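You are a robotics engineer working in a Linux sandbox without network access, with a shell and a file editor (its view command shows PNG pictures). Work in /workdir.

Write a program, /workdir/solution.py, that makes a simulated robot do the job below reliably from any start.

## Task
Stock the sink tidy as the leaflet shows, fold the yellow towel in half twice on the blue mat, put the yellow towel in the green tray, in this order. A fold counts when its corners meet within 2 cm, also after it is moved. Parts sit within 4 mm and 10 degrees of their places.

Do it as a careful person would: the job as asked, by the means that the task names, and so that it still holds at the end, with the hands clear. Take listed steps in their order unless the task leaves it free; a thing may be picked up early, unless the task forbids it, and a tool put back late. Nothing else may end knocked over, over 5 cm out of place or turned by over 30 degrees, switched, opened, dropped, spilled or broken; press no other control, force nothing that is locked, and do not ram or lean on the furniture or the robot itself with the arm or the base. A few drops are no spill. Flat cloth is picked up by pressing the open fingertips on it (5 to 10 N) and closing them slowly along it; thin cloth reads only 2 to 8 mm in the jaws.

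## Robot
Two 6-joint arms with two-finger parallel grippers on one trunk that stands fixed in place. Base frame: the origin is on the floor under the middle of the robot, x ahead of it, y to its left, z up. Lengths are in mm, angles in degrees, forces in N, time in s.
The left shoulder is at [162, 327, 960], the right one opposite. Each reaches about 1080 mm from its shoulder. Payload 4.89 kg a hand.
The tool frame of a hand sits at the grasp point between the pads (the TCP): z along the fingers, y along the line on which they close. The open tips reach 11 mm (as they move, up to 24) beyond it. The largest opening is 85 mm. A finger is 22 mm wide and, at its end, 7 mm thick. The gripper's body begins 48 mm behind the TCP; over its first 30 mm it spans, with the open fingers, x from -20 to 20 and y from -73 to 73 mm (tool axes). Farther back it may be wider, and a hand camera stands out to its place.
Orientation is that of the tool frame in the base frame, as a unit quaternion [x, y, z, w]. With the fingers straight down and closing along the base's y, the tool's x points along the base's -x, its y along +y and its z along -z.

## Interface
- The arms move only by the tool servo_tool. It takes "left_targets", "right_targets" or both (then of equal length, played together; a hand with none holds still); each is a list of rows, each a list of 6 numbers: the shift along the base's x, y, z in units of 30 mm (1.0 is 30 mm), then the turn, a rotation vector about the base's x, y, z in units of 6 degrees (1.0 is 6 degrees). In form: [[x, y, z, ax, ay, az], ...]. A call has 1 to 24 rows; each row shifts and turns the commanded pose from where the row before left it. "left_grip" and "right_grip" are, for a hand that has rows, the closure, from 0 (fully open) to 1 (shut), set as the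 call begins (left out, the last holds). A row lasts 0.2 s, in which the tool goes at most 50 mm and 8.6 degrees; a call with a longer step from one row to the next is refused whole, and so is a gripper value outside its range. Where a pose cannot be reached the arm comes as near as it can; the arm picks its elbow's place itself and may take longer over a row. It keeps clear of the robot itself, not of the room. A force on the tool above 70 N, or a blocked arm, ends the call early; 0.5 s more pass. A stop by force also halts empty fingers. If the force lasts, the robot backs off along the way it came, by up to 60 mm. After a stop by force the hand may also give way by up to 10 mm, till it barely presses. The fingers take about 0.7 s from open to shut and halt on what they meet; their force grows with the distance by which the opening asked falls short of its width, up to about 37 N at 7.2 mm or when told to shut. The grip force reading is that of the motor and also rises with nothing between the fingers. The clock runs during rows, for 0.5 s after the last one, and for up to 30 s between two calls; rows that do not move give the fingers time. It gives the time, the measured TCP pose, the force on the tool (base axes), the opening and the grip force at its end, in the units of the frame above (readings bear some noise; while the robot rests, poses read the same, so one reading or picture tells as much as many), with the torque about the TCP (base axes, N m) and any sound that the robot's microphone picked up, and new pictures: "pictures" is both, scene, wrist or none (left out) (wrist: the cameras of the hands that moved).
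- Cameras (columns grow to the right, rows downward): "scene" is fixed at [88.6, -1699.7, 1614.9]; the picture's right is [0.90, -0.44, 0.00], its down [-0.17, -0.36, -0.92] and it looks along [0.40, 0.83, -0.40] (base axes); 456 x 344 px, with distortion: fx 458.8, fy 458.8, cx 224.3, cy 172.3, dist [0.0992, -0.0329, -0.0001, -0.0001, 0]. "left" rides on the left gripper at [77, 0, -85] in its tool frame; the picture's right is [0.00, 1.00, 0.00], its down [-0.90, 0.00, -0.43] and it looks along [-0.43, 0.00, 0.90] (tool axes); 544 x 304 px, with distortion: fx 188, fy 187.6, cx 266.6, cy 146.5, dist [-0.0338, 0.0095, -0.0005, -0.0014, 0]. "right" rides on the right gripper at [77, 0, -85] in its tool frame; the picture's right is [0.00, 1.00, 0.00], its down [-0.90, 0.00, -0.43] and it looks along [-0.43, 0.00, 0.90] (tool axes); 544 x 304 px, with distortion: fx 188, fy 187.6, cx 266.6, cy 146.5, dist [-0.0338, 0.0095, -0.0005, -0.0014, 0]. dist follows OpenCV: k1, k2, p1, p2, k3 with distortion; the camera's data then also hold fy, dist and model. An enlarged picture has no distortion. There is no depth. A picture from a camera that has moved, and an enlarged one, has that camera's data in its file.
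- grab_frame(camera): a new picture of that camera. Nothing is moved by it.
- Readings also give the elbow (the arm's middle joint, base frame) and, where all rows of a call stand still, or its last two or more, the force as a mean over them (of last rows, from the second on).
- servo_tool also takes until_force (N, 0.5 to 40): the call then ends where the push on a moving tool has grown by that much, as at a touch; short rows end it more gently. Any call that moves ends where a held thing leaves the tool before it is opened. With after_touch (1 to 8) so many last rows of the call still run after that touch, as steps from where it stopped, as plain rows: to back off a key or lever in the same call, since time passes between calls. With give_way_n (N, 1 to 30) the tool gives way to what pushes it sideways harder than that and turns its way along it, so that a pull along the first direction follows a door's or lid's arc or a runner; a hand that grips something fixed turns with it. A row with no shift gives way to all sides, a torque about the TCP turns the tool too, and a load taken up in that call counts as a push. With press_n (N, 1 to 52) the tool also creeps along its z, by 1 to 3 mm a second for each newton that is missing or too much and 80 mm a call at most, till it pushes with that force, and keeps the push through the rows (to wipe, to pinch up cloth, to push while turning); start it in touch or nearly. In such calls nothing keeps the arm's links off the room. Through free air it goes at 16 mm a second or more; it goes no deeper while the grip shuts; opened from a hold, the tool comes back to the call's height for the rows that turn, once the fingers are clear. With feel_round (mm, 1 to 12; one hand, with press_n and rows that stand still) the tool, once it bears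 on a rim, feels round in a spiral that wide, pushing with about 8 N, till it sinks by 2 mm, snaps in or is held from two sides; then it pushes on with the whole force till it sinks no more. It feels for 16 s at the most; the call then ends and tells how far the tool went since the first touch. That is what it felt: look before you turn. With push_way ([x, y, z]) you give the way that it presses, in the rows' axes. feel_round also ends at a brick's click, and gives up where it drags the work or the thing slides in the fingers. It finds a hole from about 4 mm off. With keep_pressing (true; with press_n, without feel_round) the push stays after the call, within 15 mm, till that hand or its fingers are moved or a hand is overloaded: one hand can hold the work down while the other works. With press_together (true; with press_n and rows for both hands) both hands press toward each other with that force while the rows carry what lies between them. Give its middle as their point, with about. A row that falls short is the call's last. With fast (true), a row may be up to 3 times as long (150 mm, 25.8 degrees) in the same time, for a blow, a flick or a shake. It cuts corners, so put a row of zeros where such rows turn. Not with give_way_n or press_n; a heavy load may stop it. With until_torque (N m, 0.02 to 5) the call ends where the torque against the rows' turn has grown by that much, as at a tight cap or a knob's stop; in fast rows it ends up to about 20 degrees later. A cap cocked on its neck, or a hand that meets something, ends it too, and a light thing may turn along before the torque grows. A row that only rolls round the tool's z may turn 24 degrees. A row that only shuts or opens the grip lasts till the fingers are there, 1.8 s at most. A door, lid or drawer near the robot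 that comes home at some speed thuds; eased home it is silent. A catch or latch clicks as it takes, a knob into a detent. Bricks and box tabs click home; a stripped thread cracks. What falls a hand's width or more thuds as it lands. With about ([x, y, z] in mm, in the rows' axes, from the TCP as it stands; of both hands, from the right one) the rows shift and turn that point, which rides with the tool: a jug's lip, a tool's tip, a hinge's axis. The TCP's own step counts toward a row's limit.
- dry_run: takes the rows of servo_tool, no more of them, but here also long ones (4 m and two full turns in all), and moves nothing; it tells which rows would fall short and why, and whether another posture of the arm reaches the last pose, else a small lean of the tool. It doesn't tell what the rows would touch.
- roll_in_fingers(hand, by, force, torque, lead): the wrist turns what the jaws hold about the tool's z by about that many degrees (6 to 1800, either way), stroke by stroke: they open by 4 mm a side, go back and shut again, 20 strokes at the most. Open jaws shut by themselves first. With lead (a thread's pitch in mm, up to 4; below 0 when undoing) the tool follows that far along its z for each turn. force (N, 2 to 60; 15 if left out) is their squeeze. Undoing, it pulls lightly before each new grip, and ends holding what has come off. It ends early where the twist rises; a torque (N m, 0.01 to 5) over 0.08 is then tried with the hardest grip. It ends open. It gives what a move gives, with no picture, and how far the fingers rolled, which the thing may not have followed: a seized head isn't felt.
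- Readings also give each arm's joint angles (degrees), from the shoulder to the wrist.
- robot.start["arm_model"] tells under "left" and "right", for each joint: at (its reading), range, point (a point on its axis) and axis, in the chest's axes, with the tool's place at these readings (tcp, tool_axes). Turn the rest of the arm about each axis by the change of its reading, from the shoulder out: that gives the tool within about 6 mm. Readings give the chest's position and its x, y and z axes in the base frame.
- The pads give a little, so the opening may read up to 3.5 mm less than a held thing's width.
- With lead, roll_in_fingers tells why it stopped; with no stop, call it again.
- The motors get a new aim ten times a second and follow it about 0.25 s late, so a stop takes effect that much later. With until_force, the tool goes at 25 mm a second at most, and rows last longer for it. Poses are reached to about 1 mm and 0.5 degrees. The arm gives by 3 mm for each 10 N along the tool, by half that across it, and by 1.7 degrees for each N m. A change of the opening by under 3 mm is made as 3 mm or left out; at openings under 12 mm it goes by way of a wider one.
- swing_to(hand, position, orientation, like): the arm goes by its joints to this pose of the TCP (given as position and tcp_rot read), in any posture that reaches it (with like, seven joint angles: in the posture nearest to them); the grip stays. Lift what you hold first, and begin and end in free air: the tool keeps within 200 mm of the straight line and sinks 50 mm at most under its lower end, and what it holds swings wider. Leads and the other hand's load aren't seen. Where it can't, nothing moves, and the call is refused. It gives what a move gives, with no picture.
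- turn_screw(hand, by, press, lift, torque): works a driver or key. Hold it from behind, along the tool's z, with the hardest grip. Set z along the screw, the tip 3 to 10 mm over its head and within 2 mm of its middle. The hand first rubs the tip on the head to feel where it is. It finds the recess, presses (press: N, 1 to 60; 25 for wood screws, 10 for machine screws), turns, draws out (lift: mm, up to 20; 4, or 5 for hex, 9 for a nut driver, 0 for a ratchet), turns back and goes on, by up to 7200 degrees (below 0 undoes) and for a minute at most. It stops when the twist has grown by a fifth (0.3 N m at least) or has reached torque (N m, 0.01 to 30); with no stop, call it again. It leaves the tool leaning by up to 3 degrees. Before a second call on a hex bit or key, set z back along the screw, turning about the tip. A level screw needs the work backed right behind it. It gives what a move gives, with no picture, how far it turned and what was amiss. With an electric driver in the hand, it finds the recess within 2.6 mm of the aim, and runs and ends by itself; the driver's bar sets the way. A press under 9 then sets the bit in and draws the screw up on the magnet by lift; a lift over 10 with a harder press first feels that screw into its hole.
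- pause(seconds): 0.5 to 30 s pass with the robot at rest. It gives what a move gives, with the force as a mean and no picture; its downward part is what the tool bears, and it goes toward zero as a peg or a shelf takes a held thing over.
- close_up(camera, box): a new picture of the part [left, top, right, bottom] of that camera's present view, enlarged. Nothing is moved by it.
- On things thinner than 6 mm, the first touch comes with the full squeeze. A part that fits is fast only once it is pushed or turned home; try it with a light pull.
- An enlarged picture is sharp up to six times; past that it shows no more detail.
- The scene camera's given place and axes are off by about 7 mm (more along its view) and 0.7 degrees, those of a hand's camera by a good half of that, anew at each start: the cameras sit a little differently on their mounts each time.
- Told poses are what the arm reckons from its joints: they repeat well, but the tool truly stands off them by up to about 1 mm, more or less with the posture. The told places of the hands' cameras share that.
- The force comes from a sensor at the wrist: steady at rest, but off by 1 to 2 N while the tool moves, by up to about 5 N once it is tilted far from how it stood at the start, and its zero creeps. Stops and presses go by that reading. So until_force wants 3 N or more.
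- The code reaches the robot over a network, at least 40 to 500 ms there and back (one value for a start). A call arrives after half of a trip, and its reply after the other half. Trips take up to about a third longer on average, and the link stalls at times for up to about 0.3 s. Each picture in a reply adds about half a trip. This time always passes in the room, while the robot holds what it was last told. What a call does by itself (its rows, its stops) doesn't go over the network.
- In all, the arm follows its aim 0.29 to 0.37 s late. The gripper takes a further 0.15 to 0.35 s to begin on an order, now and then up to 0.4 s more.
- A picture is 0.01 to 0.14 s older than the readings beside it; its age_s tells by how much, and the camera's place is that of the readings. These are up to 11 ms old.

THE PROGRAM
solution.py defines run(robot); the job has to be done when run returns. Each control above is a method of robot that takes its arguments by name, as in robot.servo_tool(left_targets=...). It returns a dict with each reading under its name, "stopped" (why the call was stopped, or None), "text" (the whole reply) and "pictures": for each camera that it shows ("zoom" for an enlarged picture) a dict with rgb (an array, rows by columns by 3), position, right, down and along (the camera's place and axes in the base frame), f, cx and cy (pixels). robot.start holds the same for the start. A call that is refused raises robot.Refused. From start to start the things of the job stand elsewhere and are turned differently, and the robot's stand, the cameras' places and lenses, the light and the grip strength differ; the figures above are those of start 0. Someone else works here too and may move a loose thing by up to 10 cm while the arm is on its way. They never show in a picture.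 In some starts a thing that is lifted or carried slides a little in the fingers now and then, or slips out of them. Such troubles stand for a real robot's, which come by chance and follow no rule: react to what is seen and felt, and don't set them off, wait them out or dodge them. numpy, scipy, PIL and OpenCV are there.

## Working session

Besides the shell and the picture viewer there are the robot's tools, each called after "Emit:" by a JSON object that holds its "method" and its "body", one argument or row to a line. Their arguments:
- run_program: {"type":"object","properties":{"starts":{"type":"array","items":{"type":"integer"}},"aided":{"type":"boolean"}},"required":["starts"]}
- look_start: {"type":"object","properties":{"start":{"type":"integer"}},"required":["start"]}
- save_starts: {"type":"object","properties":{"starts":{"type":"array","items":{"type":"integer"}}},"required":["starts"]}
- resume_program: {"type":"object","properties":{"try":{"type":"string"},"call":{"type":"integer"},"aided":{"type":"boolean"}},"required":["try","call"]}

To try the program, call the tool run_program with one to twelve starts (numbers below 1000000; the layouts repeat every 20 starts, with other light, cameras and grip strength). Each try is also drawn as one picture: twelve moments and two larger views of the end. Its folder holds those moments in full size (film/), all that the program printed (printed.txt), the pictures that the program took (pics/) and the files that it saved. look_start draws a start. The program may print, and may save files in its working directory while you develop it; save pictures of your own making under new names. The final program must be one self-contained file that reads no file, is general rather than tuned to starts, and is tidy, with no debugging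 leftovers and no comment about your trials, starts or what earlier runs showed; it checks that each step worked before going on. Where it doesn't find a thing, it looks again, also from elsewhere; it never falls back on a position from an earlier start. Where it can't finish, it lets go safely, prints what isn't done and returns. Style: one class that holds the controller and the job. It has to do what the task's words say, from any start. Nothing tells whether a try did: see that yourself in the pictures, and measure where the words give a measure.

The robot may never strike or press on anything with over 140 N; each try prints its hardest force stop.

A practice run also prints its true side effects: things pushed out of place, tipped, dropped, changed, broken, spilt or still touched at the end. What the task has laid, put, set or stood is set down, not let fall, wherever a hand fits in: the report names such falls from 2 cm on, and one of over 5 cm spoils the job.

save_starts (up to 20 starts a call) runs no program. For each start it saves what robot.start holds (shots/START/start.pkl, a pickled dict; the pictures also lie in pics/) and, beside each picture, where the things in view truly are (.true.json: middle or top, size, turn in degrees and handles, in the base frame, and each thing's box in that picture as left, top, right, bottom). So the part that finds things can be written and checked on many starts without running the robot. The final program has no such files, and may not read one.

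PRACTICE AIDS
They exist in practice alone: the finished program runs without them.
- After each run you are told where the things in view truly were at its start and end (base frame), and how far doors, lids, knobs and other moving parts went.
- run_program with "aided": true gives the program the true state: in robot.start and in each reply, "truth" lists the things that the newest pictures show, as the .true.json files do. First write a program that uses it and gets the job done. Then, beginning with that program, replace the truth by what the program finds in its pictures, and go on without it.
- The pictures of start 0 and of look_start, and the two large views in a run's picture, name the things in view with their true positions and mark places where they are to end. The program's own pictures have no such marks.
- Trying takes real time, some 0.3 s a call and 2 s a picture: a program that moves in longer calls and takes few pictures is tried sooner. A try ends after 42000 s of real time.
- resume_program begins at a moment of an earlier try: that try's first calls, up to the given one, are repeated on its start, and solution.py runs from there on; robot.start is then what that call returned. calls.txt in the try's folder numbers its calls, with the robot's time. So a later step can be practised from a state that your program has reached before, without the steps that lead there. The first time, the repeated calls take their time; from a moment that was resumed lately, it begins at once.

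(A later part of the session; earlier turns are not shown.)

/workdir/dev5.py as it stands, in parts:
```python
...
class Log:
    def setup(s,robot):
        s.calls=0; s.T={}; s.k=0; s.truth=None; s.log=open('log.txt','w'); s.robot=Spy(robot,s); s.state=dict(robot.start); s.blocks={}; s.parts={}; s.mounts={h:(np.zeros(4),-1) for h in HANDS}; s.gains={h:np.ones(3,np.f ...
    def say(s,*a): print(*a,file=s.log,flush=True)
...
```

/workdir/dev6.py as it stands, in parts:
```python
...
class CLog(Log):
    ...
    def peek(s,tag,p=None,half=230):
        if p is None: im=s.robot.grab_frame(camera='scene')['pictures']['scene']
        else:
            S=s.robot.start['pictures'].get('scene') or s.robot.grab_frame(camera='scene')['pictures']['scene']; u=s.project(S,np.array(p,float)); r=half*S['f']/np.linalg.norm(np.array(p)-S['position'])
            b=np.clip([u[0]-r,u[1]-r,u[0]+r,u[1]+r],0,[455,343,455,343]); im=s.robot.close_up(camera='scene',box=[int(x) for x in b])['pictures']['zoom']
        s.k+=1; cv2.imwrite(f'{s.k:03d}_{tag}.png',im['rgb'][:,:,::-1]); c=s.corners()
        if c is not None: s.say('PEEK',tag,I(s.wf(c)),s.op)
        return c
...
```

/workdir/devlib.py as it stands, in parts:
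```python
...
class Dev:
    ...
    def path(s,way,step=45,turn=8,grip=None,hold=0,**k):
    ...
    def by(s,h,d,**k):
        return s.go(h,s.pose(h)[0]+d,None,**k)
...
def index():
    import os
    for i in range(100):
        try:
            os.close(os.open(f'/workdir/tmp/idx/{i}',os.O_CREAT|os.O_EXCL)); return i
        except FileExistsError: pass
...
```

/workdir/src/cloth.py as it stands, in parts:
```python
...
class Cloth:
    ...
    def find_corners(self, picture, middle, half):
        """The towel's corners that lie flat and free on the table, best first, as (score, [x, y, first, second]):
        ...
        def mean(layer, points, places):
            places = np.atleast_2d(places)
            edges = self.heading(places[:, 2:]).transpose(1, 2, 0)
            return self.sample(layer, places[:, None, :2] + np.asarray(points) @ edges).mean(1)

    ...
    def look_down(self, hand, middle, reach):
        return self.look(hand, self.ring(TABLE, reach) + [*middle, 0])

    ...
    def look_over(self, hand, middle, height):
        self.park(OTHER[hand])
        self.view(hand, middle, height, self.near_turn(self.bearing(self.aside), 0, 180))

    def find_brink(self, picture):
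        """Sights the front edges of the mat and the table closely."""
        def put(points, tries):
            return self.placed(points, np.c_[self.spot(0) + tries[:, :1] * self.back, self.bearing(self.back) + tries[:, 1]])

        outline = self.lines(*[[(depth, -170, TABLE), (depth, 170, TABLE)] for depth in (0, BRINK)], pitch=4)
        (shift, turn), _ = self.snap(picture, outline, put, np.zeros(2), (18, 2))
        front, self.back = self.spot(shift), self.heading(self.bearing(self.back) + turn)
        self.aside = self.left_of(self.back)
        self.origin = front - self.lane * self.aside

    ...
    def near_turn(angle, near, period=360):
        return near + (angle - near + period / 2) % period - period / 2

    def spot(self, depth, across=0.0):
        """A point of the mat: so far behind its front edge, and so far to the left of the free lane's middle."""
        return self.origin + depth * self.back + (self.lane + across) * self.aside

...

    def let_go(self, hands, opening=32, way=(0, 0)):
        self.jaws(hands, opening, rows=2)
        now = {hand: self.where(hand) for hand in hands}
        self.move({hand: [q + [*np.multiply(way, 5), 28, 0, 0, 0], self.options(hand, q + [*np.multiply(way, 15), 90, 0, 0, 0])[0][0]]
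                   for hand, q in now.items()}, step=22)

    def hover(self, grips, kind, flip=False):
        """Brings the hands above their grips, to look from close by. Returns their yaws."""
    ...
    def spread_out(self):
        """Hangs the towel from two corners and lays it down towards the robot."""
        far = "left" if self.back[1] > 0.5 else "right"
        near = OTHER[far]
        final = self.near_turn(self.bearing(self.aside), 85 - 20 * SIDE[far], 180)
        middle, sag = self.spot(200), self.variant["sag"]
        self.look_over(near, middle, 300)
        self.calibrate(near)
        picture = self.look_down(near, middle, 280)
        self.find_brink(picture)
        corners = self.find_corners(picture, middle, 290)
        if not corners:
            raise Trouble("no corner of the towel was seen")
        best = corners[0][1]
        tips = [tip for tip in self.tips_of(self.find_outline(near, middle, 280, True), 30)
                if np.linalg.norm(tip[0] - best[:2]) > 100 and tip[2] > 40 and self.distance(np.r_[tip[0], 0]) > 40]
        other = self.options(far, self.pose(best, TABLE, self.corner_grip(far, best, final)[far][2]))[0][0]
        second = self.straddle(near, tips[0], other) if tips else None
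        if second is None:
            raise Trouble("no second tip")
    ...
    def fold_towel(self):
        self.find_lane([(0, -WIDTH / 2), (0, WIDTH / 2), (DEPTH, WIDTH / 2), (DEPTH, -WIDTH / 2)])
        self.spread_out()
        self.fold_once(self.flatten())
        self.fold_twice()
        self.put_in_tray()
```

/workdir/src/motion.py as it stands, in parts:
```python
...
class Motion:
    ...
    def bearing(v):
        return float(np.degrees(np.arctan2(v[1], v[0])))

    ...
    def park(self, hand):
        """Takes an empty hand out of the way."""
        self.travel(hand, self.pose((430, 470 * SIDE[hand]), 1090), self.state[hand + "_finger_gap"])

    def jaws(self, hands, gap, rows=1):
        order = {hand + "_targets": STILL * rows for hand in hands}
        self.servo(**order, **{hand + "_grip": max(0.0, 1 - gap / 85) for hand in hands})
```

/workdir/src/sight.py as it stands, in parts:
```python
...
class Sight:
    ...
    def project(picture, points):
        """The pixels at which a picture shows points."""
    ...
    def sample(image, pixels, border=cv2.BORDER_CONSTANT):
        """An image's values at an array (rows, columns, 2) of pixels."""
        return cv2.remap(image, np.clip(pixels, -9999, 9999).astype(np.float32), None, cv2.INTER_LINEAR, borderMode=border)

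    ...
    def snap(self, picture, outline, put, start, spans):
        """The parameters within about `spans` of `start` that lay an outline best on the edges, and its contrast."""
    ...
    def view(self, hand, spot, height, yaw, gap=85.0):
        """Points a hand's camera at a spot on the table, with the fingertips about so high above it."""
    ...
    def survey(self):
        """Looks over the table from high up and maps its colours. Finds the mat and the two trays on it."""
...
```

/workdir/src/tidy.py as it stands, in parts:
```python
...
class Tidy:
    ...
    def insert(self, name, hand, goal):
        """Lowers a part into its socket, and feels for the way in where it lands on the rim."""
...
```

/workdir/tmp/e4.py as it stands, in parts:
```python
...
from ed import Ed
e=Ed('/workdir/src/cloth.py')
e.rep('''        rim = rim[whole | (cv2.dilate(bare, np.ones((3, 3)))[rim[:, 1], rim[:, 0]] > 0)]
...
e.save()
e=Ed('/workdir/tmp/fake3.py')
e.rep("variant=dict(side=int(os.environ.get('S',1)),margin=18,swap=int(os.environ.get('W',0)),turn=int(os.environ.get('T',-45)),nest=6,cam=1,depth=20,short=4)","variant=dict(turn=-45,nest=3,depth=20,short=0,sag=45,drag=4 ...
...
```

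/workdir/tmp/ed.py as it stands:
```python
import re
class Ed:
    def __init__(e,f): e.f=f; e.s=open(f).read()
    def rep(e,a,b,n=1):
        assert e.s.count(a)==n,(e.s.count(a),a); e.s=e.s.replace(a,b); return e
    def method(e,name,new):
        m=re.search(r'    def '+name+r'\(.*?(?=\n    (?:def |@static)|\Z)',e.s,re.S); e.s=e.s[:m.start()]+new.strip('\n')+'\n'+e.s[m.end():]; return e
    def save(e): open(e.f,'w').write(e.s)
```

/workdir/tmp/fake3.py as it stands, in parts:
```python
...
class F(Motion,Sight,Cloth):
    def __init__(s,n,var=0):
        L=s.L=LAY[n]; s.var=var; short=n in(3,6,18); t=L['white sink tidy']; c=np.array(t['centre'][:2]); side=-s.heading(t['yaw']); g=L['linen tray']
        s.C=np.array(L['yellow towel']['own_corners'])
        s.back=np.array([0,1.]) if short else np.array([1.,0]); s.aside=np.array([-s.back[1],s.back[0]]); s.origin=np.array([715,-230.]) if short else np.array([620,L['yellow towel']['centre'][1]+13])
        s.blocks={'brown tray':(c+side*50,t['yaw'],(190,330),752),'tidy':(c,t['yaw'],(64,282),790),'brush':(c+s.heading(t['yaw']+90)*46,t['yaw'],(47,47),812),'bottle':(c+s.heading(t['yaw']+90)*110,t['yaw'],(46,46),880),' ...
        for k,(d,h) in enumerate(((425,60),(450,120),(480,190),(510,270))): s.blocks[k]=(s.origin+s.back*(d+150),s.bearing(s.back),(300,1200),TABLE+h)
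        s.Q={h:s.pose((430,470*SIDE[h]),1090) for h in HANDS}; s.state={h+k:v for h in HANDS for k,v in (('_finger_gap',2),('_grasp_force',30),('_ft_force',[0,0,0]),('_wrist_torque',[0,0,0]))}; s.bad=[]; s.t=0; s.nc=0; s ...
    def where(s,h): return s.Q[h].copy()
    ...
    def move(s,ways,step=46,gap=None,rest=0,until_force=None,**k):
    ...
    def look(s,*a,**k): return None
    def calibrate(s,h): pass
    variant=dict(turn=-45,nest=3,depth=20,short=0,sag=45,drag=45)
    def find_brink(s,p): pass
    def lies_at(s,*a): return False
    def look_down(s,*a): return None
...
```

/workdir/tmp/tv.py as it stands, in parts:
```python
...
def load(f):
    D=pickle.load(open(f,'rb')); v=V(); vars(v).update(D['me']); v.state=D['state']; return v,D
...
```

```bash
cd /workdir && grep -h BRINK runs/060*/log.txt; cat > tmp/b.py <<'EOF'
import sys; sys.path.insert(0,'/workdir/tmp')
from tv import *
for g in sys.argv[1:]:
  for f in sorted(glob.glob('/workdir/runs/'+g)):
    v,D=load(f); p=D['pic']; lg=abs(v.back[0])>.9; k=0 if lg else 1; true=620 if lg else -230
    # profile across the edge
    ns=np.arange(-45,25,.5); out=[]
    for e in (-190,-100,100,190):
        P=np.array([[[*v.spot(0,e+de),740] for de in range(-15,16,5)] for n in ns]); P[...,k]=true+ns[:,None]
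        px=v.project(p,P); c=v.sample(p['rgb'].astype(np.float32),px).mean(1); ok=v.sample(p['clear'],px).min()>.5
        w=np.gradient((c[:,2]-c[:,0])/(c.sum(1)+1)); b=np.gradient(np.log(c.sum(1)+30)); b[ns>-8]=0
        out.append((float(ns[w.argmax()]),float(ns[b.argmax()])) if ok else None)
    v.find_brink(p); print(f[14:],round(v.spot(0)[k]-true,1),round(v.bearing(v.back),1),'cam n',round(p['position'][k]-true),out,np.round(v.mounts[p['hand']][0],1))
EOF
python3 tmp/b.py '060_start26[0-35]/008*.pkl' '060_start27[138]/008*.pkl' '060_start26[12]/02[239]_find_q*.pkl' '060_start278/019*.pkl'  '060_start26[0357]/013*.pkl' | cut -c1-200
```

```text
BRINK [624.0, -133.0] [614.2, -133.0] -0.5 0.5
BRINK [622.1, -110.9] [622.6, -110.9] -0.2 0.25
BRINK [624.0, -109.0] [616.9, -109.0] -0.2 0.48
BRINK [664.0, -228.0] [664.0, -229.4] 89.9 0.41
BRINK [622.0, -205.9] [620.2, -205.9] -0.2 0.34
BRINK [671.0, -228.0] [671.0, -232.8] 90.1 0.41
BRINK [624.0, -106.0] [617.2, -106.0] -0.2 0.31
BRINK [624.0, -118.0] [619.1, -118.0] -0.2 0.45
BRINK [620.0, -104.0] [619.4, -104.0] -0.0 0.39
BRINK [620.0, -1.0] [616.8, -1.0] -0.0 0.57
BRINK [520.7, -185.1] [496.2, -179.0] -10.1 0.0
BRINK [660.0, -228.0] [660.0, -229.9] 90.1 0.46
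060_start260/008_spread_outl.pkl -5.8 -0.5 cam n 135 [None, (-6.5, -25.5), (-4.5, -23.5), None] [ 0.1  1.2 -0.3  0.4]
060_start261/008_spread_outl.pkl 2.6 -0.2 cam n 128 [None, (2.5, -16.5), (3.0, -45.0), None] [ 1.8  0.8 -1.9  0.4]
060_start262/008_spread_outl.pkl -3.1 -0.2 cam n 158 [None, (-3.5, -22.0), (-2.5, -21.5), None] [ 1.8  1.5 -4.  -0.1]
060_start263/008_spread_outr.pkl 0.6 89.9 cam n 203 [None, (0.5, -18.5), (1.0, -18.0), None] [-2.9  1.  -2.7 -0.1]
060_start265/008_spread_outl.pkl 0.2 -0.2 cam n 82 [(-0.5, -19.0), (0.0, -19.0), (1.0, -18.0), None] [ 2.3  2.7 -9.5  0. ]
060_start271/008_spread_outl.pkl -0.9 -0.2 cam n 164 [None, (-1.0, -19.5), (0.0, -19.0), None] [-1.1  5.8  2.  -0. ]
060_start273/008_spread_outl.pkl -0.6 -0.0 cam n 156 [None, (-0.5, -19.5), (-0.5, -19.5), None] [ 1.4  1.8 -5.2  0.5]
060_start278/008_spread_outr.pkl 0.1 90.1 cam n 200 [None, (0.0, -18.5), (0.0, -18.5), (-0.5, -18.5)] [ 1.  -2.2 -3.1 -0.2]
060_start261/023_find_quadr.pkl 1.1 -0.3 cam n 124 [None, (1.0, -37.0), (2.0, -35.5), None] [-2.4 -2.7  0.7  0. ]
060_start262/022_find_quadr.pkl -1.0 0.2 cam n 117 [None, (-1.0, -19.5), (-1.5, -20.0), None] [ 3.4 -1.1 -2.4  0.2]
060_start262/023_find_quadr.pkl -1.2 0.2 cam n 96 [None, (-0.5, -19.5), (-1.5, -20.0), (-1.5, -19.5)] [ 3.4 -1.1 -2.4  0.2]
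060_start262/029_find_quadr.pkl -0.9 0.1 cam n 107 [(0.0, -19.0), (-0.5, -19.5), (-1.5, -19.5), None] [ 3.4 -1.1 -2.4  0.2]
060_start278/019_find_quadl.pkl -2.7 89.5 cam n 119 [None, (-4.0, -22.0), (-1.5, -20.0), None] [ 2.3 -3.9 -2.2  0.5]
060_start260/013_find_quadr.pkl 1.3 -0.2 cam n 162 [None, (-18.0, -18.0), (-8.5, -8.0), None] [-2.1  0.2  1.1  0.2]
060_start263/013_find_quadr.pkl 8.1 86.0 cam n 171 [None, (21.0, -17.0), (-9.5, -12.0), None] [-2.9  1.  -2.7 -0.1]
060_start265/013_find_quadr.pkl 0.8 -0.0 cam n 172 [None, (1.0, -17.5), (-9.5, -9.5), None] [-2.5 -3.  -0.1  0.1]
060_start267/013_find_quadr.pkl -0.4 0.2 cam n 166 [None, (0.0, -19.0), (-8.0, -8.0), None] [ 1.4  0.1 -3.1  0.2]
```

```bash
cd /workdir && cat > tmp/e5.py <<'EOF'
import sys; sys.path.insert(0,'/workdir/tmp')
from ed import Ed
e=Ed('/workdir/src/cloth.py')
e.rep('''    def find_brink(self, picture):
        """Sights the front edges of the mat and the table closely."""
''','''    def find_brink(self, hand):
        """Sights the front edges of the mat and the table from close by."""
''')
e.rep('''        (shift, turn), _ = self.snap(picture, outline, put, np.zeros(2), (18, 2))
''','''        self.park(OTHER[hand])
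        self.view(hand, self.spot(65), 90, self.near_turn(self.bearing(self.back), 10, 180))
        self.calibrate(hand)
        (shift, turn), _ = self.snap(self.look(hand), outline, put, np.zeros(2), (18, 2))
''')
e.rep('''        self.look_over(near, middle, 300)
        self.calibrate(near)
        picture = self.look_down(near, middle, 280)
        self.find_brink(picture)
        corners = self.find_corners(picture, middle, 290)
''','''        self.find_brink(near)
        self.look_over(near, middle, 300)
        corners = self.find_corners(self.look_down(near, middle, 280), middle, 290)
''')
e.method('let_go','''
    def let_go(self, hands, opening=32, way=(0, 0)):
        self.jaws(hands, opening, rows=2)
        now = {hand: self.where(hand) for hand in hands}
        above = self.fit({hand: (q + [*np.multiply(way, 15), 90, 0, 0, 0], None) for hand, q in now.items()}, opening)
        self.move({hand: [q + [*np.multiply(way, 5), 28, 0, 0, 0], above[hand]] for hand, q in now.items()}, step=22)
''')
e.save()
e=Ed('/workdir/tmp/fake3.py')
e.rep("    def find_brink(s,p): pass\n","    def snap(s,*a): return (0,0),1\n")
e.save()
EOF
python3 tmp/e5.py; python3 tmp/fake3.py 0:1 3:1 6 15 16 2>&1 | cut -c1-220
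cat > solution.py <<'EOF'
import sys; sys.path.insert(0,'/workdir')
from dev6 import *
class Job(CLog,Motion,Sight,Tidy,Cloth): pass
def run(robot):
    j=Job(); j.setup(robot); k=index()
    sag,drag=[(35,45),(55,45),(45,15)][k%3]
    j.variant=dict(turn=-45,nest=3,depth=20,short=0,sag=sag,drag=drag); print(j.variant); j.say('VAR',j.variant)
    try:
        j.survey(); b=j.blocks['brown tray']; j.blocks['things']=(b[0],b[1],(300,150),812)
        j.fold_towel()
    except Exception as e:
        j.say('FAIL',repr(e)[:80],traceback.format_exc()[-900:]); print('FAIL',repr(e)[:90]); j.peek('fail')
EOF
rm -f tmp/idx/*; grep -n "def index" -A8 devlib.py; python3 -c "import solution"
```

```text
0:1 lane [760, -174] free -5 t 274 [43, 73, 93] 58
3:1 lane [715, -90] free 18 t 268 [41, 103, 128] 144
     take_first/hover/travel {'l': [657, 87, 823, 70, 4, 7]} [[-1, 202]] 34 [('l', 3, 0)]
     look_over/park/travel {'r': [430, -470, 1090, 0, 0, 0]} [[145, 68]] -3 []
     look_over/park/travel {'l': [430, 470, 1090, 0, 0, 0]} [[1, 20]] 29 [('l', 3, 0)]
6 lane [703, -90] free 8 t 187 [20, 20, 67] 124
     take_first/hover/travel {'l': [657, 87, 823, 70, 4, 7]} [[-1, 202]] 34 [('l', 3, 0)]
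     look_over/park/travel {'r': [430, -470, 1090, 0, 0, 0]} [[83, 102]] 0 []
     look_over/park/travel {'l': [430, 470, 1090, 0, 0, 0]} [[1, 30]] 27 [('l', 3, 0)]
15 lane [760, -40] free -20 t 198 [12, 12, 44] 192
     land/release/follow {'l': [647, -184, 830, 13, 0, 0], 'r': [810, -146, 830, 13, -11, -4]} [[68, 73], [-3, 41]] 20 [('r', 'green tray', 4)]
16 lane [760, -267] free 9 t 196 [34, 34, 72] 40
82:def index():
83-    import os
84-    for i in range(100):
85-        try:
86-            os.close(os.open(f'/workdir/tmp/idx/{i}',os.O_CREAT|os.O_EXCL)); return i
87-        except FileExistsError: pass
88-def unit(a): return np.array([np.cos(np.radians(a)),np.sin(np.radians(a)),0])
89-Z=[[0]*6]
90-
```

Emit:
{"method": "run_program", "body": {
  "starts": [280,281,282,283,285,286,287,291,293,295,296,298],
  "aided": true
}}

```text
start 280: the program ran to its end; ended at 146 s after 82 calls; force stops 0; side effects: kit towel is still touched; picture: runs/061_start280/film.png
truly, at the start (base frame, mm): white sink tidy middle [868.0, 110.0, 762.0], turned -85.0 degrees; small dish soap bottle middle [986.0, 213.0, 808.0], turned -85.0 degrees; wooden palm brush middle [908.0, 206.0, 775.0], turned 95.0 degrees; black sink stopper middle [835.0, 200.0, 760.0], turned 95.0 degrees; blue scouring block middle [773.0, 194.0, 765.0], turned -85.0 degrees; pink soap bar middle [718.0, 189.0, 764.0], turned -85.0 degrees; yellow towel middle [837.0, -178.0, 760.0], its own corners [[784.0, -105.0, 743.0], [948.0, -95.0, 742.0], [913.0, -183.0, 767.0], [741.0, -262.0, 741.0]], 25% lying open; linen tray top [834.0, -457.0, 744.0], turned -68.0 degrees
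truly, at the end (base frame, mm): white sink tidy middle [868.0, 110.0, 762.0], turned -85.0 degrees; small dish soap bottle middle [986.0, 213.0, 808.0], turned -85.0 degrees; wooden palm brush middle [908.0, 206.0, 775.0], turned 95.0 degrees; black sink stopper middle [835.0, 200.0, 760.0], turned 95.0 degrees; blue scouring block middle [773.0, 194.0, 765.0], turned -85.0 degrees; pink soap bar middle [718.0, 189.0, 764.0], turned -85.0 degrees; yellow towel middle [680.0, -152.0, 745.0], its own corners [[590.0, -34.0, 655.0], [578.0, -320.0, 721.0], [708.0, -299.0, 795.0], [644.0, -29.0, 812.0]], 49% lying open; blue mat top [860.0, -165.0, 740.0], turned -90.0 degrees; linen tray top [834.0, -457.0, 744.0], turned -68.0 degrees; green tray middle [834.0, -457.0, 754.0], turned -68.0 degrees; small brown tray middle [862.0, 160.0, 746.0], turned -85.0 degrees
{'turn': -45, 'nest': 3, 'depth': 20, 'short': 0, 'sag': 45, 'drag': 15}
FAIL Trouble("the towel's lower half did not lie flat")

start 281: the program ran to its end; ended at 151 s after 80 calls; force stops 0; side effects: kit towel is still touched; picture: runs/061_start281/film.png
truly, at the start (base frame, mm): white sink tidy middle [856.0, 110.0, 762.0], turned -91.0 degrees; small dish soap bottle middle [985.0, 199.0, 808.0], turned -91.0 degrees; wooden palm brush middle [907.0, 201.0, 775.0], turned 89.0 degrees; black sink stopper middle [833.0, 202.0, 760.0], turned 89.0 degrees; blue scouring block middle [771.0, 203.0, 765.0], turned -91.0 degrees; pink soap bar middle [716.0, 204.0, 764.0], turned -91.0 degrees; yellow towel middle [837.0, -178.0, 760.0], its own corners [[784.0, -105.0, 743.0], [948.0, -95.0, 742.0], [913.0, -183.0, 767.0], [741.0, -262.0, 741.0]], 25% lying open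; linen tray top [805.0, -458.0, 744.0], turned -75.0 degrees; small brown tray middle [856.0, 160.0, 746.0], turned -91.0 degrees; green tray middle [805.0, -458.0, 754.0], turned -75.0 degrees
truly, at the end (base frame, mm): white sink tidy middle [856.0, 110.0, 762.0], turned -91.0 degrees; small dish soap bottle middle [985.0, 199.0, 808.0], turned -91.0 degrees; wooden palm brush middle [907.0, 201.0, 775.0], turned 89.0 degrees; black sink stopper middle [833.0, 202.0, 760.0], turned 89.0 degrees; blue scouring block middle [771.0, 203.0, 765.0], turned -91.0 degrees; pink soap bar middle [716.0, 204.0, 764.0], turned -91.0 degrees; yellow towel middle [681.0, -136.0, 746.0], its own corners [[582.0, -19.0, 658.0], [580.0, -303.0, 719.0], [709.0, -285.0, 795.0], [644.0, -18.0, 813.0]], 49% lying open; blue mat top [860.0, -165.0, 740.0], turned -90.0 degrees; linen tray top [805.0, -458.0, 744.0], turned -75.0 degrees; green tray middle [805.0, -458.0, 754.0], turned -75.0 degrees; small brown tray middle [856.0, 160.0, 746.0], turned -91.0 degrees
truly, parts that move: brown pizza box lid turns from 90 (shut) to 0 (open) degrees: 0 at the start, 0 to 0 on the way, 0 at the end; brown pizza box lid flap turns from 90 (shut) to 0 (open) degrees: 0 at the start, 0 to 0 on the way, 0 at the end
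{'turn': -45, 'nest': 3, 'depth': 20, 'short': 0, 'sag': 55, 'drag': 45}
FAIL Trouble("the towel's lower half did not lie flat")

start 282: the program ran to its end; ended at 145 s after 82 calls; force stops 0; side effects: kit towel is still touched; picture: runs/061_start282/film.png
truly, at the start (base frame, mm): white sink tidy middle [844.0, 131.0, 762.0], turned -101.0 degrees; small dish soap bottle middle [987.0, 197.0, 808.0], turned -101.0 degrees; wooden palm brush middle [910.0, 212.0, 775.0], turned 79.0 degrees; black sink stopper middle [837.0, 226.0, 760.0], turned 79.0 degrees; blue scouring block middle [776.0, 237.0, 765.0], turned -101.0 degrees; pink soap bar middle [722.0, 248.0, 764.0], turned -101.0 degrees; yellow towel middle [837.0, -178.0, 760.0], its own corners [[784.0, -105.0, 743.0], [948.0, -95.0, 742.0], [913.0, -183.0, 767.0], [741.0, -262.0, 741.0]], 25% lying open; linen tray top [798.0, -419.0, 744.0], turned -96.0 degrees; green tray middle [798.0, -419.0, 754.0], turned -96.0 degrees; small brown tray middle [853.0, 180.0, 746.0], turned -101.0 degrees
truly, at the end (base frame, mm): white sink tidy middle [844.0, 131.0, 762.0], turned -101.0 degrees; small dish soap bottle middle [987.0, 197.0, 808.0], turned -101.0 degrees; wooden palm brush middle [910.0, 212.0, 775.0], turned 79.0 degrees; black sink stopper middle [837.0, 226.0, 760.0], turned 79.0 degrees; blue scouring block middle [776.0, 237.0, 765.0], turned -101.0 degrees; pink soap bar middle [722.0, 248.0, 764.0], turned -101.0 degrees; yellow towel middle [681.0, -100.0, 746.0], its own corners [[583.0, 19.0, 660.0], [585.0, -267.0, 714.0], [706.0, -249.0, 795.0], [645.0, 22.0, 812.0]], 49% lying open; blue mat top [860.0, -165.0, 740.0], turned -90.0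 degrees; linen tray top [798.0, -419.0, 744.0], turned -96.0 degrees; green tray middle [798.0, -419.0, 754.0], turned -96.0 degrees; small brown tray middle [853.0, 180.0, 746.0], turned -101.0 degrees
truly, parts that move: brown pizza box left lid wing turns from 90 (shut) to 0 (open) degrees: 0 at the start, 0 to 0 on the way, 0 at the end; brown pizza box lid turns from 90 (shut) to 0 (open) degrees: 0 at the start, 0 to 0 on the way, 0 at the end; brown pizza box right lid wing turns from 90 (shut) to 0 (open) degrees: 0 at the start, 0 to 0 on the way, 0 at the end; brown pizza box lid flap turns from 90 (shut) to 0 (open) degrees: 0 at the start, 0 to 0 on the way, 0 at the end
{'turn': -45, 'nest': 3, 'depth': 20, 'short': 0, 'sag': 35, 'drag': 45}
FAIL Trouble("the towel's lower half did not lie flat")

start 283: the program ran to its end; ended at 158 s after 81 calls; force stops 0; side effects: kit towel is still touched; picture: runs/061_start283/film.png
truly, at the start (base frame, mm): white sink tidy middle [442.0, -69.0, 762.0], turned 0.0 degrees; small dish soap bottle middle [350.0, 58.0, 808.0], turned 0.0 degrees; wooden palm brush middle [350.0, -20.0, 775.0], turned 180.0 degrees; black sink stopper middle [350.0, -94.0, 760.0], turned 180.0 degrees; blue scouring block middle [350.0, -156.0, 765.0], turned 0.0 degrees; pink soap bar middle [350.0, -211.0, 764.0], turned 0.0 degrees; yellow towel middle [728.0, -13.0, 760.0], its own corners [[655.0, -66.0, 743.0], [645.0, 98.0, 742.0], [733.0, 63.0, 767.0], [812.0, -109.0, 741.0]], 25% lying open; blue mat top [715.0, 10.0, 740.0], turned 0.0 degrees; linen tray top [1021.0, 18.0, 744.0], turned 26.0 degrees; sink tidy leaflet middle [452.0, 335.0, 873.0], turned 8.0 degrees; pizza box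 leaflet middle [920.0, 368.0, 873.0], turned 0.0 degrees
truly, at the end (base frame, mm): white sink tidy middle [442.0, -69.0, 762.0], turned 0.0 degrees; small dish soap bottle middle [350.0, 58.0, 808.0], turned 0.0 degrees; wooden palm brush middle [350.0, -20.0, 775.0], turned 180.0 degrees; blue scouring block middle [350.0, -156.0, 765.0], turned 0.0 degrees; pink soap bar middle [350.0, -211.0, 764.0], turned 0.0 degrees; yellow towel middle [680.0, -131.0, 754.0], its own corners [[558.0, -248.0, 741.0], [843.0, -173.0, 752.0], [837.0, -144.0, 782.0], [577.0, -205.0, 817.0]], 45% lying open; blue mat top [715.0, 10.0, 740.0], turned 0.0 degrees; linen tray top [1021.0, 18.0, 744.0], turned 26.0 degrees; small brown tray middle [392.0, -70.0, 746.0], turned 0.0 degrees; green tray middle [1021.0, 18.0, 754.0], turned 26.0 degrees
{'turn': -45, 'nest': 3, 'depth': 20, 'short': 0, 'sag': 55, 'drag': 45}
FAIL Trouble("the towel's lower half did not lie flat")

start 285: the program ran to its end; ended at 167 s after 81 calls; force stops 0; side effects: kit towel is still touched; picture: runs/061_start285/film.png
truly, at the start (base frame, mm): white sink tidy middle [838.0, 19.0, 762.0], turned -87.0 degrees; small dish soap bottle middle [960.0, 118.0, 808.0], turned -87.0 degrees; wooden palm brush middle [882.0, 114.0, 775.0], turned 93.0 degrees; black sink stopper middle [809.0, 110.0, 760.0], turned 93.0 degrees; blue scouring block middle [747.0, 107.0, 765.0], turned -87.0 degrees; pink soap bar middle [692.0, 104.0, 764.0], turned -87.0 degrees; yellow towel middle [837.0, -278.0, 760.0], its own corners [[784.0, -205.0, 743.0], [948.0, -195.0, 742.0], [913.0, -283.0, 767.0], [741.0, -362.0, 741.0]], 25% lying open; linen tray top [819.0,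 -537.0, 744.0], turned -114.0 degrees; green tray middle [819.0, -537.0, 754.0], turned -114.0 degrees
truly, at the end (base frame, mm): white sink tidy middle [838.0, 19.0, 762.0], turned -87.0 degrees; small dish soap bottle middle [960.0, 118.0, 808.0], turned -87.0 degrees; wooden palm brush middle [882.0, 114.0, 775.0], turned 93.0 degrees; black sink stopper middle [809.0, 110.0, 760.0], turned 93.0 degrees; blue scouring block middle [747.0, 107.0, 765.0], turned -87.0 degrees; pink soap bar middle [692.0, 104.0, 764.0], turned -87.0 degrees; yellow towel middle [679.0, -229.0, 745.0], its own corners [[573.0, -113.0, 660.0], [575.0, -394.0, 727.0], [707.0, -377.0, 796.0], [642.0, -106.0, 812.0]], 49% lying open; blue mat top [860.0, -265.0, 740.0], turned -90.0 degrees; linen tray top [819.0, -537.0, 744.0], turned -114.0 degrees; green tray middle [819.0, -537.0, 754.0], turned -114.0 degrees; small brown tray middle [835.0, 69.0, 746.0], turned -87.0 degrees
truly, parts that move: brown pizza box left lid wing turns from 90 (shut) to 0 (open) degrees: 0 at the start, 0 to 0 on the way, 0 at the end; brown pizza box lid turns from 90 (shut) to 0 (open) degrees: 0 at the start, 0 to 0 on the way, 0 at the end; brown pizza box right lid wing turns from 90 (shut) to 0 (open) degrees: 0 at the start, 0 to 0 on the way, 0 at the end; brown pizza box lid flap turns from 90 (shut) to 0 (open) degrees: 0 at the start, 0 to 0 on the way, 0 at the end
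{'turn': -45, 'nest': 3, 'depth': 20, 'short': 0, 'sag': 35, 'drag': 45}
FAIL Trouble("the towel's lower half did not lie flat")

start 286: the program ran to its end; ended at 158 s after 82 calls; force stops 0; side effects: kit towel is still touched; picture: runs/061_start286/film.png
truly, at the start (base frame, mm): white sink tidy middle [424.0, 12.0, 762.0], turned 9.0 degrees; small dish soap bottle middle [313.0, 123.0, 808.0], turned 9.0 degrees; wooden palm brush middle [325.0, 46.0, 775.0], turned -171.0 degrees; black sink stopper middle [337.0, -27.0, 760.0], turned -171.0 degrees; blue scouring block middle [347.0, -88.0, 765.0], turned 9.0 degrees; pink soap bar middle [355.0, -142.0, 764.0], turned 9.0 degrees; yellow towel middle [728.0, -13.0, 760.0], its own corners [[655.0, -66.0, 743.0], [645.0, 98.0, 742.0], [733.0, 63.0, 767.0], [812.0, -109.0, 741.0]], 25% lying open; blue mat top [715.0, 10.0, 740.0], turned 0.0 degrees; linen tray top [966.0, -46.0, 744.0], turned -3.0 degrees; sink tidy leaflet middle [457.0, 329.0, 873.0], turned -5.0 degrees; pizza box leaflet middle [920.0, 368.0, 873.0], turned 0.0 degrees
truly, at the end (base frame, mm): white sink tidy middle [424.0, 12.0, 762.0], turned 9.0 degrees; small dish soap bottle middle [313.0, 123.0, 808.0], turned 9.0 degrees; wooden palm brush middle [325.0, 46.0, 775.0], turned -171.0 degrees; pink soap bar middle [355.0, -142.0, 764.0], turned 9.0 degrees; yellow towel middle [685.0, -168.0, 746.0], its own corners [[568.0, -263.0, 658.0], [850.0, -276.0, 729.0], [834.0, -140.0, 796.0], [562.0, -205.0, 810.0]], 51% lying open; blue mat top [715.0, 10.0, 740.0], turned 0.0 degrees; linen tray top [966.0, -46.0, 744.0], turned -3.0 degrees; green tray middle [966.0, -46.0, 754.0],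 turned -3.0 degrees; small brown tray middle [375.0, 3.0, 746.0], turned 9.0 degrees
{'turn': -45, 'nest': 3, 'depth': 20, 'short': 0, 'sag': 45, 'drag': 15}
FAIL Trouble("the towel's lower half did not lie flat")

start 287: the program ran to its end; ended at 142 s after 81 calls; force stops 0; side effects: kit towel is still touched; picture: runs/061_start287/film.png
truly, at the start (base frame, mm): white sink tidy middle [795.0, 109.0, 762.0], turned -93.0 degrees; small dish soap bottle middle [927.0, 195.0, 808.0], turned -93.0 degrees; wooden palm brush middle [849.0, 199.0, 775.0], turned 87.0 degrees; black sink stopper middle [775.0, 203.0, 760.0], turned 87.0 degrees; blue scouring block middle [713.0, 206.0, 765.0], turned -93.0 degrees; pink soap bar middle [658.0, 209.0, 764.0], turned -93.0 degrees; yellow towel middle [837.0, -177.0, 760.0], its own corners [[784.0, -105.0, 743.0], [948.0, -94.0, 742.0], [913.0, -183.0, 767.0], [742.0, -261.0, 741.0]], 25% lying open; linen tray top [922.0, -434.0, 744.0], turned -69.0 degrees; small brown tray middle [797.0, 159.0, 746.0], turned -93.0 degrees
truly, at the end (base frame, mm): white sink tidy middle [795.0, 109.0, 762.0], turned -93.0 degrees; small dish soap bottle middle [927.0, 195.0, 808.0], turned -93.0 degrees; wooden palm brush middle [849.0, 199.0, 775.0], turned 87.0 degrees; black sink stopper middle [775.0, 203.0, 760.0], turned 87.0 degrees; blue scouring block middle [713.0, 206.0, 765.0], turned -93.0 degrees; pink soap bar middle [658.0, 209.0, 764.0], turned -93.0 degrees; yellow towel middle [693.0, -135.0, 752.0], its own corners [[576.0, -17.0, 697.0], [617.0, -302.0, 749.0], [711.0, -286.0, 781.0], [646.0, -16.0, 794.0]], 49% lying open; blue mat top [860.0, -165.0, 740.0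], turned -90.0 degrees; linen tray top [922.0, -434.0, 744.0], turned -69.0 degrees; small brown tray middle [797.0, 159.0, 746.0], turned -93.0 degrees; green tray middle [922.0, -434.0, 754.0], turned -69.0 degrees; brown pizza box left front ear middle [949.0, -279.0, 471.0], turned to 0.0 degrees (shut 90.0, open 0.0); brown pizza box left side middle [949.0, -151.0, 471.0], turned to 0.0 degrees (shut 90.0, open 0.0)
truly, parts that move: brown pizza box left side turns from 90 (shut) to 0 (open) degrees: 0 at the start, 0 to 0 on the way, 0 at the end; brown pizza box left back ear turns from 90 (shut) to 0 (open) degrees: 0 at the start, 0 to 0 on the way, 0 at the end; brown pizza box left front ear turns from 90 (shut) to 0 (open) degrees: 0 at the start, 0 to 0 on the way, 0 at the end
{'turn': -45, 'nest': 3, 'depth': 20, 'short': 0, 'sag': 55, 'drag': 45}
FAIL Trouble("the towel's lower half did not lie flat")

start 291: the program ran to its end; ended at 252 s after 114 calls; force stops 0; side effects: kit towel is still touched; picture: runs/061_start291/film.png
truly, at the start (base frame, mm): white sink tidy middle [829.0, 105.0, 762.0], turned -84.0 degrees; small dish soap bottle middle [946.0, 209.0, 808.0], turned -84.0 degrees; wooden palm brush middle [868.0, 202.0, 775.0], turned 96.0 degrees; black sink stopper middle [795.0, 194.0, 760.0], turned 96.0 degrees; blue scouring block middle [733.0, 188.0, 765.0], turned -84.0 degrees; pink soap bar middle [678.0, 182.0, 764.0], turned -84.0 degrees; yellow towel middle [837.0, -177.0, 760.0], its own corners [[784.0, -105.0, 743.0], [948.0, -94.0, 742.0], [913.0, -183.0, 767.0], [742.0, -261.0, 741.0]], 25% lying open; linen tray top [792.0, -416.0, 744.0], turned -105.0 degrees; green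 tray middle [792.0, -416.0, 754.0], turned -105.0 degrees; small brown tray middle [823.0, 155.0, 746.0], turned -84.0 degrees
truly, at the end (base frame, mm): white sink tidy middle [829.0, 106.0, 762.0], turned -84.0 degrees; small dish soap bottle middle [946.0, 210.0, 808.0], turned -84.0 degrees; wooden palm brush middle [869.0, 202.0, 775.0], turned 96.0 degrees; black sink stopper middle [795.0, 195.0, 760.0], turned 96.0 degrees; blue scouring block middle [734.0, 188.0, 765.0], turned -84.0 degrees; pink soap bar middle [679.0, 183.0, 764.0], turned -84.0 degrees; yellow towel middle [710.0, -206.0, 749.0], its own corners [[632.0, -262.0, 796.0], [638.0, -298.0, 741.0], [639.0, -302.0, 743.0], [636.0, -262.0, 793.0]], 24% lying open; blue mat top [860.0, -165.0, 740.0], turned -90.0 degrees; linen tray top [792.0, -416.0, 744.0], turned -105.0 degrees; green tray middle [792.0, -416.0, 754.0], turned -105.0 degrees; small brown tray middle [823.0, 155.0, 746.0], turned -84.0 degrees; pizza box leaflet middle [1219.0, -370.0, 873.0], turned -90.0 degrees
truly, parts that move: brown pizza box left lid wing turns from 90 (shut) to 0 (open) degrees: 0 at the start, 0 to 0 on the way, 0 at the end; brown pizza box lid turns from 90 (shut) to 0 (open) degrees: 0 at the start, 0 to 0 on the way, 0 at the end; brown pizza box right lid wing turns from 90 (shut) to 0 (open) degrees: 0 at the start, 0 to 0 on the way, 0 at the end; brown pizza box lid flap turns from 90 (shut) to 0 (open) degrees: 0 at the start, 0 to 0 on the way, 0 at the end
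{'turn': -45, 'nest': 3, 'depth': 20, 'short': 0, 'sag': 55, 'drag': 45}
FAIL Trouble('the towel slipped out of the fingers')

start 293: the program ran to its end; ended at 137 s after 84 calls; force stops 0; side effects: kit towel is still touched; picture: runs/061_start293/film.png
truly, at the start (base frame, mm): white sink tidy middle [800.0, 115.0, 762.0], turned -92.0 degrees; small dish soap bottle middle [931.0, 202.0, 808.0], turned -92.0 degrees; wooden palm brush middle [853.0, 205.0, 775.0], turned 88.0 degrees; black sink stopper middle [779.0, 208.0, 760.0], turned 88.0 degrees; blue scouring block middle [717.0, 210.0, 765.0], turned -92.0 degrees; pink soap bar middle [662.0, 213.0, 764.0], turned -92.0 degrees; yellow towel middle [837.0, -177.0, 760.0], its own corners [[784.0, -105.0, 743.0], [948.0, -94.0, 742.0], [913.0, -183.0, 767.0], [742.0, -261.0, 741.0]], 25% lying open; linen tray top [802.0, -421.0, 744.0], turned -111.0 degrees; green tray middle [802.0, -421.0, 754.0], turned -111.0 degrees; small brown tray middle [801.0, 165.0, 746.0], turned -92.0 degrees
truly, at the end (base frame, mm): white sink tidy middle [800.0, 115.0, 762.0], turned -92.0 degrees; small dish soap bottle middle [931.0, 202.0, 808.0], turned -92.0 degrees; wooden palm brush middle [853.0, 205.0, 775.0], turned 88.0 degrees; black sink stopper middle [779.0, 208.0, 760.0], turned 88.0 degrees; blue scouring block middle [717.0, 210.0, 765.0], turned -92.0 degrees; pink soap bar middle [662.0, 213.0, 764.0], turned -92.0 degrees; yellow towel middle [681.0, -112.0, 746.0], its own corners [[589.0, 7.0, 658.0], [579.0, -279.0, 720.0], [707.0, -260.0, 795.0], [644.0, 9.0, 813.0]], 49% lying open; blue mat top [860.0, -165.0, 740.0], turned -90.0 degrees; linen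 tray top [802.0, -421.0, 744.0], turned -111.0 degrees; green tray middle [802.0, -421.0, 754.0], turned -111.0 degrees; small brown tray middle [801.0, 165.0, 746.0], turned -92.0 degrees
truly, parts that move: brown pizza box left lid wing turns from 90 (shut) to 0 (open) degrees: 0 at the start, 0 to 0 on the way, 0 at the end; brown pizza box lid turns from 90 (shut) to 0 (open) degrees: 0 at the start, 0 to 0 on the way, 0 at the end; brown pizza box right lid wing turns from 90 (shut) to 0 (open) degrees: 0 at the start, 0 to 0 on the way, 0 at the end; brown pizza box lid flap turns from 90 (shut) to 0 (open) degrees: 0 at the start, 0 to 0 on the way, 0 at the end
{'turn': -45, 'nest': 3, 'depth': 20, 'short': 0, 'sag': 45, 'drag': 15}
FAIL Trouble("the towel's lower half did not lie flat")

start 295: the program crashed; ended at 20 s after 16 calls; force stops 0; side effects: none; picture: runs/061_start295/film.png
truly, at the start (base frame, mm): white sink tidy middle [804.0, 208.0, 762.0], turned -97.0 degrees; small dish soap bottle middle [941.0, 284.0, 808.0], turned -97.0 degrees; wooden palm brush middle [864.0, 294.0, 775.0], turned 83.0 degrees; black sink stopper middle [790.0, 303.0, 760.0], turned 83.0 degrees; blue scouring block middle [729.0, 310.0, 765.0], turned -97.0 degrees; pink soap bar middle [674.0, 317.0, 764.0], turned -97.0 degrees; yellow towel middle [837.0, -77.0, 760.0], its own corners [[784.0, -5.0, 743.0], [948.0, 5.0, 742.0], [917.0, -87.0, 762.0], [742.0, -161.0, 741.0]], 25% lying open; linen tray top [882.0, -304.0, 744.0], turned -114.0 degrees; small brown tray middle [809.0, 258.0, 746.0], turned -97.0 degrees
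truly, at the end (base frame, mm): white sink tidy middle [804.0, 208.0, 762.0], turned -97.0 degrees; small dish soap bottle middle [941.0, 284.0, 808.0], turned -97.0 degrees; wooden palm brush middle [864.0, 294.0, 775.0], turned 83.0 degrees; black sink stopper middle [790.0, 303.0, 760.0], turned 83.0 degrees; blue scouring block middle [729.0, 310.0, 765.0], turned -97.0 degrees; pink soap bar middle [674.0, 317.0, 764.0], turned -97.0 degrees; yellow towel middle [837.0, -77.0, 760.0], its own corners [[784.0, -5.0, 743.0], [948.0, 5.0, 742.0], [917.0, -87.0, 762.0], [742.0, -161.0, 741.0]], 25% lying open; blue mat top [860.0, -65.0, 740.0], turned -90.0 degrees; linen tray top [882.0, -304.0, 744.0], turned -114.0 degrees; steel spring middle [685.0, -645.0, 748.0], turned 90.0 degrees; brown seal middle [670.0, -705.0, 754.0], turned 90.0 degrees; new seal middle [760.0, -670.0, 754.0], turned 90.0 degrees; black ribbed bonnet middle [675.0, -775.0, 769.0], turned 90.0 degrees
{'turn': -45, 'nest': 3, 'depth': 20, 'short': 0, 'sag': 45, 'drag': 15}
FAIL Trouble('the mat with its two trays was not found')
Traceback (most recent call last):
  File "solution.py", line 9, in run
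    j.survey(); b=j.blocks['brown tray']; j.blocks['things']=(b[0],b[1],(300,150),812)
    ~~~~~~~~^^
  File "/workdir/dev5.py", line 53, in survey
    super().survey(); s.say('survey back',np.round(s.back,3),'origin',I(s.origin),{k:(I(v[0]),round(v[1]),I(v[2])) for k,v in s.blocks.items() if isinstance(k,str)},'')
    ~~~~~~~~~~~~~~^^
  File "/workdir/src/sight.py", line 301, in survey
    raise Trouble("the mat with its two trays was not found")
motion.Trouble: the mat with its two trays was not found

During handling of the above exception, another exception occurred:

Traceback (most recent call last):
  File "solution.py", line 12, in run
    j.say('FAIL',repr(e)[:80],traceback.format_exc()[-900:]); print('FAIL',repr(e)[:90]); j.peek('fail')
                                                                                          ~~~~~~^^^^^^^^
  File "/workdir/dev6.py", line 18, in peek
    if c is not None: s.say('PEEK',tag,I(s.wf(c)),s.op)
                                         ~~~~^^^
  File "/workdir/dev6.py", line 8, in wf
    p=np.atleast_2d(p); d=p[:,:2]-s.spot(0); return np.c_[d@s.back,d@s.aside,p[:,2:3]-741]
                                  ~~~~~~^^^
  File "/workdir/src/cloth.py", line 146, in spot
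    return self.origin + depth * self.back + (self.lane + across) * self.aside
           ^^^^^^^^^^^
AttributeError: 'Job' object has no attribute 'origin'

start 296: the program ran to its end; ended at 143 s after 84 calls; force stops 0; side effects: kit towel is still touched; picture: runs/061_start296/film.png
truly, at the start (base frame, mm): white sink tidy middle [842.0, 25.0, 762.0], turned -79.0 degrees; small dish soap bottle middle [950.0, 138.0, 808.0], turned -79.0 degrees; wooden palm brush middle [873.0, 124.0, 775.0], turned 101.0 degrees; black sink stopper middle [801.0, 110.0, 760.0], turned 101.0 degrees; blue scouring block middle [740.0, 99.0, 765.0], turned -79.0 degrees; pink soap bar middle [686.0, 89.0, 764.0], turned -79.0 degrees; yellow towel middle [837.0, -277.0, 760.0], its own corners [[784.0, -205.0, 743.0], [948.0, -194.0, 742.0], [913.0, -283.0, 767.0], [742.0, -361.0, 741.0]], 25% lying open; linen tray top [815.0, -530.0, 744.0], turned -87.0 degrees; green tray middle [815.0, -530.0, 754.0], turned -87.0 degrees; small brown tray middle [832.0, 74.0, 746.0], turned -79.0 degrees
truly, at the end (base frame, mm): white sink tidy middle [842.0, 25.0, 762.0], turned -79.0 degrees; small dish soap bottle middle [950.0, 138.0, 808.0], turned -79.0 degrees; wooden palm brush middle [873.0, 124.0, 775.0], turned 101.0 degrees; black sink stopper middle [801.0, 110.0, 760.0], turned 101.0 degrees; blue scouring block middle [740.0, 99.0, 765.0], turned -79.0 degrees; pink soap bar middle [686.0, 89.0, 764.0], turned -79.0 degrees; yellow towel middle [682.0, -246.0, 746.0], its own corners [[579.0, -129.0, 661.0], [578.0, -413.0, 724.0], [711.0, -395.0, 796.0], [646.0, -125.0, 812.0]], 50% lying open; blue mat top [860.0, -265.0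, 740.0], turned -90.0 degrees; linen tray top [815.0, -530.0, 744.0], turned -87.0 degrees; green tray middle [815.0, -530.0, 754.0], turned -87.0 degrees; small brown tray middle [832.0, 74.0, 746.0], turned -79.0 degrees
truly, parts that move: brown pizza box left lid wing turns from 90 (shut) to 0 (open) degrees: 0 at the start, 0 to 0 on the way, 0 at the end; brown pizza box lid turns from 90 (shut) to 0 (open) degrees: 0 at the start, 0 to 0 on the way, 0 at the end; brown pizza box right lid wing turns from 90 (shut) to 0 (open) degrees: 0 at the start, 0 to 0 on the way, 0 at the end; brown pizza box lid flap turns from 90 (shut) to 0 (open) degrees: 0 at the start, 0 to 0 on the way, 0 at the end
{'turn': -45, 'nest': 3, 'depth': 20, 'short': 0, 'sag': 35, 'drag': 45}
FAIL Trouble("the towel's lower half did not lie flat")

start 298: the program ran to its end; ended at 144 s after 80 calls; force stops 0; side effects: kit towel is still touched; picture: runs/061_start298/film.png
truly, at the start (base frame, mm): white sink tidy middle [431.0, -6.0, 762.0], turned 3.0 degrees; small dish soap bottle middle [332.0, 116.0, 808.0], turned 3.0 degrees; wooden palm brush middle [336.0, 38.0, 775.0], turned -177.0 degrees; black sink stopper middle [340.0, -36.0, 760.0], turned -177.0 degrees; blue scouring block middle [343.0, -97.0, 765.0], turned 3.0 degrees; pink soap bar middle [346.0, -152.0, 764.0], turned 3.0 degrees; yellow towel middle [728.0, -13.0, 760.0], its own corners [[655.0, -66.0, 743.0], [645.0, 98.0, 742.0], [733.0, 63.0, 767.0], [812.0, -109.0, 741.0]], 25% lying open; blue mat top [715.0, 10.0, 740.0], turned 0.0 degrees; linen tray top [1025.0, 1.0, 744.0], turned -13.0 degrees; sink tidy leaflet middle [453.0, 357.0, 873.0], turned -3.0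 degrees; small brown tray middle [381.0, -9.0, 746.0], turned 3.0 degrees; pizza box leaflet middle [920.0, 368.0, 873.0], turned 0.0 degrees
truly, at the end (base frame, mm): white sink tidy middle [431.0, -6.0, 762.0], turned 3.0 degrees; small dish soap bottle middle [332.0, 116.0, 808.0], turned 3.0 degrees; wooden palm brush middle [336.0, 38.0, 775.0], turned -177.0 degrees; black sink stopper middle [340.0, -36.0, 760.0], turned -177.0 degrees; blue scouring block middle [343.0, -97.0, 765.0], turned 3.0 degrees; pink soap bar middle [346.0, -152.0, 764.0], turned 3.0 degrees; yellow towel middle [683.0, -131.0, 751.0], its own corners [[565.0, -268.0, 738.0], [850.0, -197.0, 750.0], [839.0, -143.0, 795.0], [564.0, -205.0, 812.0]], 52% lying open; blue mat top [715.0, 10.0, 740.0], turned 0.0 degrees; linen tray top [1025.0, 1.0, 744.0], turned -13.0 degrees; green tray middle [1025.0, 1.0, 754.0], turned -13.0 degrees; small brown tray middle [381.0, -9.0, 746.0], turned 3.0 degrees
{'turn': -45, 'nest': 3, 'depth': 20, 'short': 0, 'sag': 35, 'drag': 45}
FAIL Trouble("the towel's lower half did not lie flat")
```

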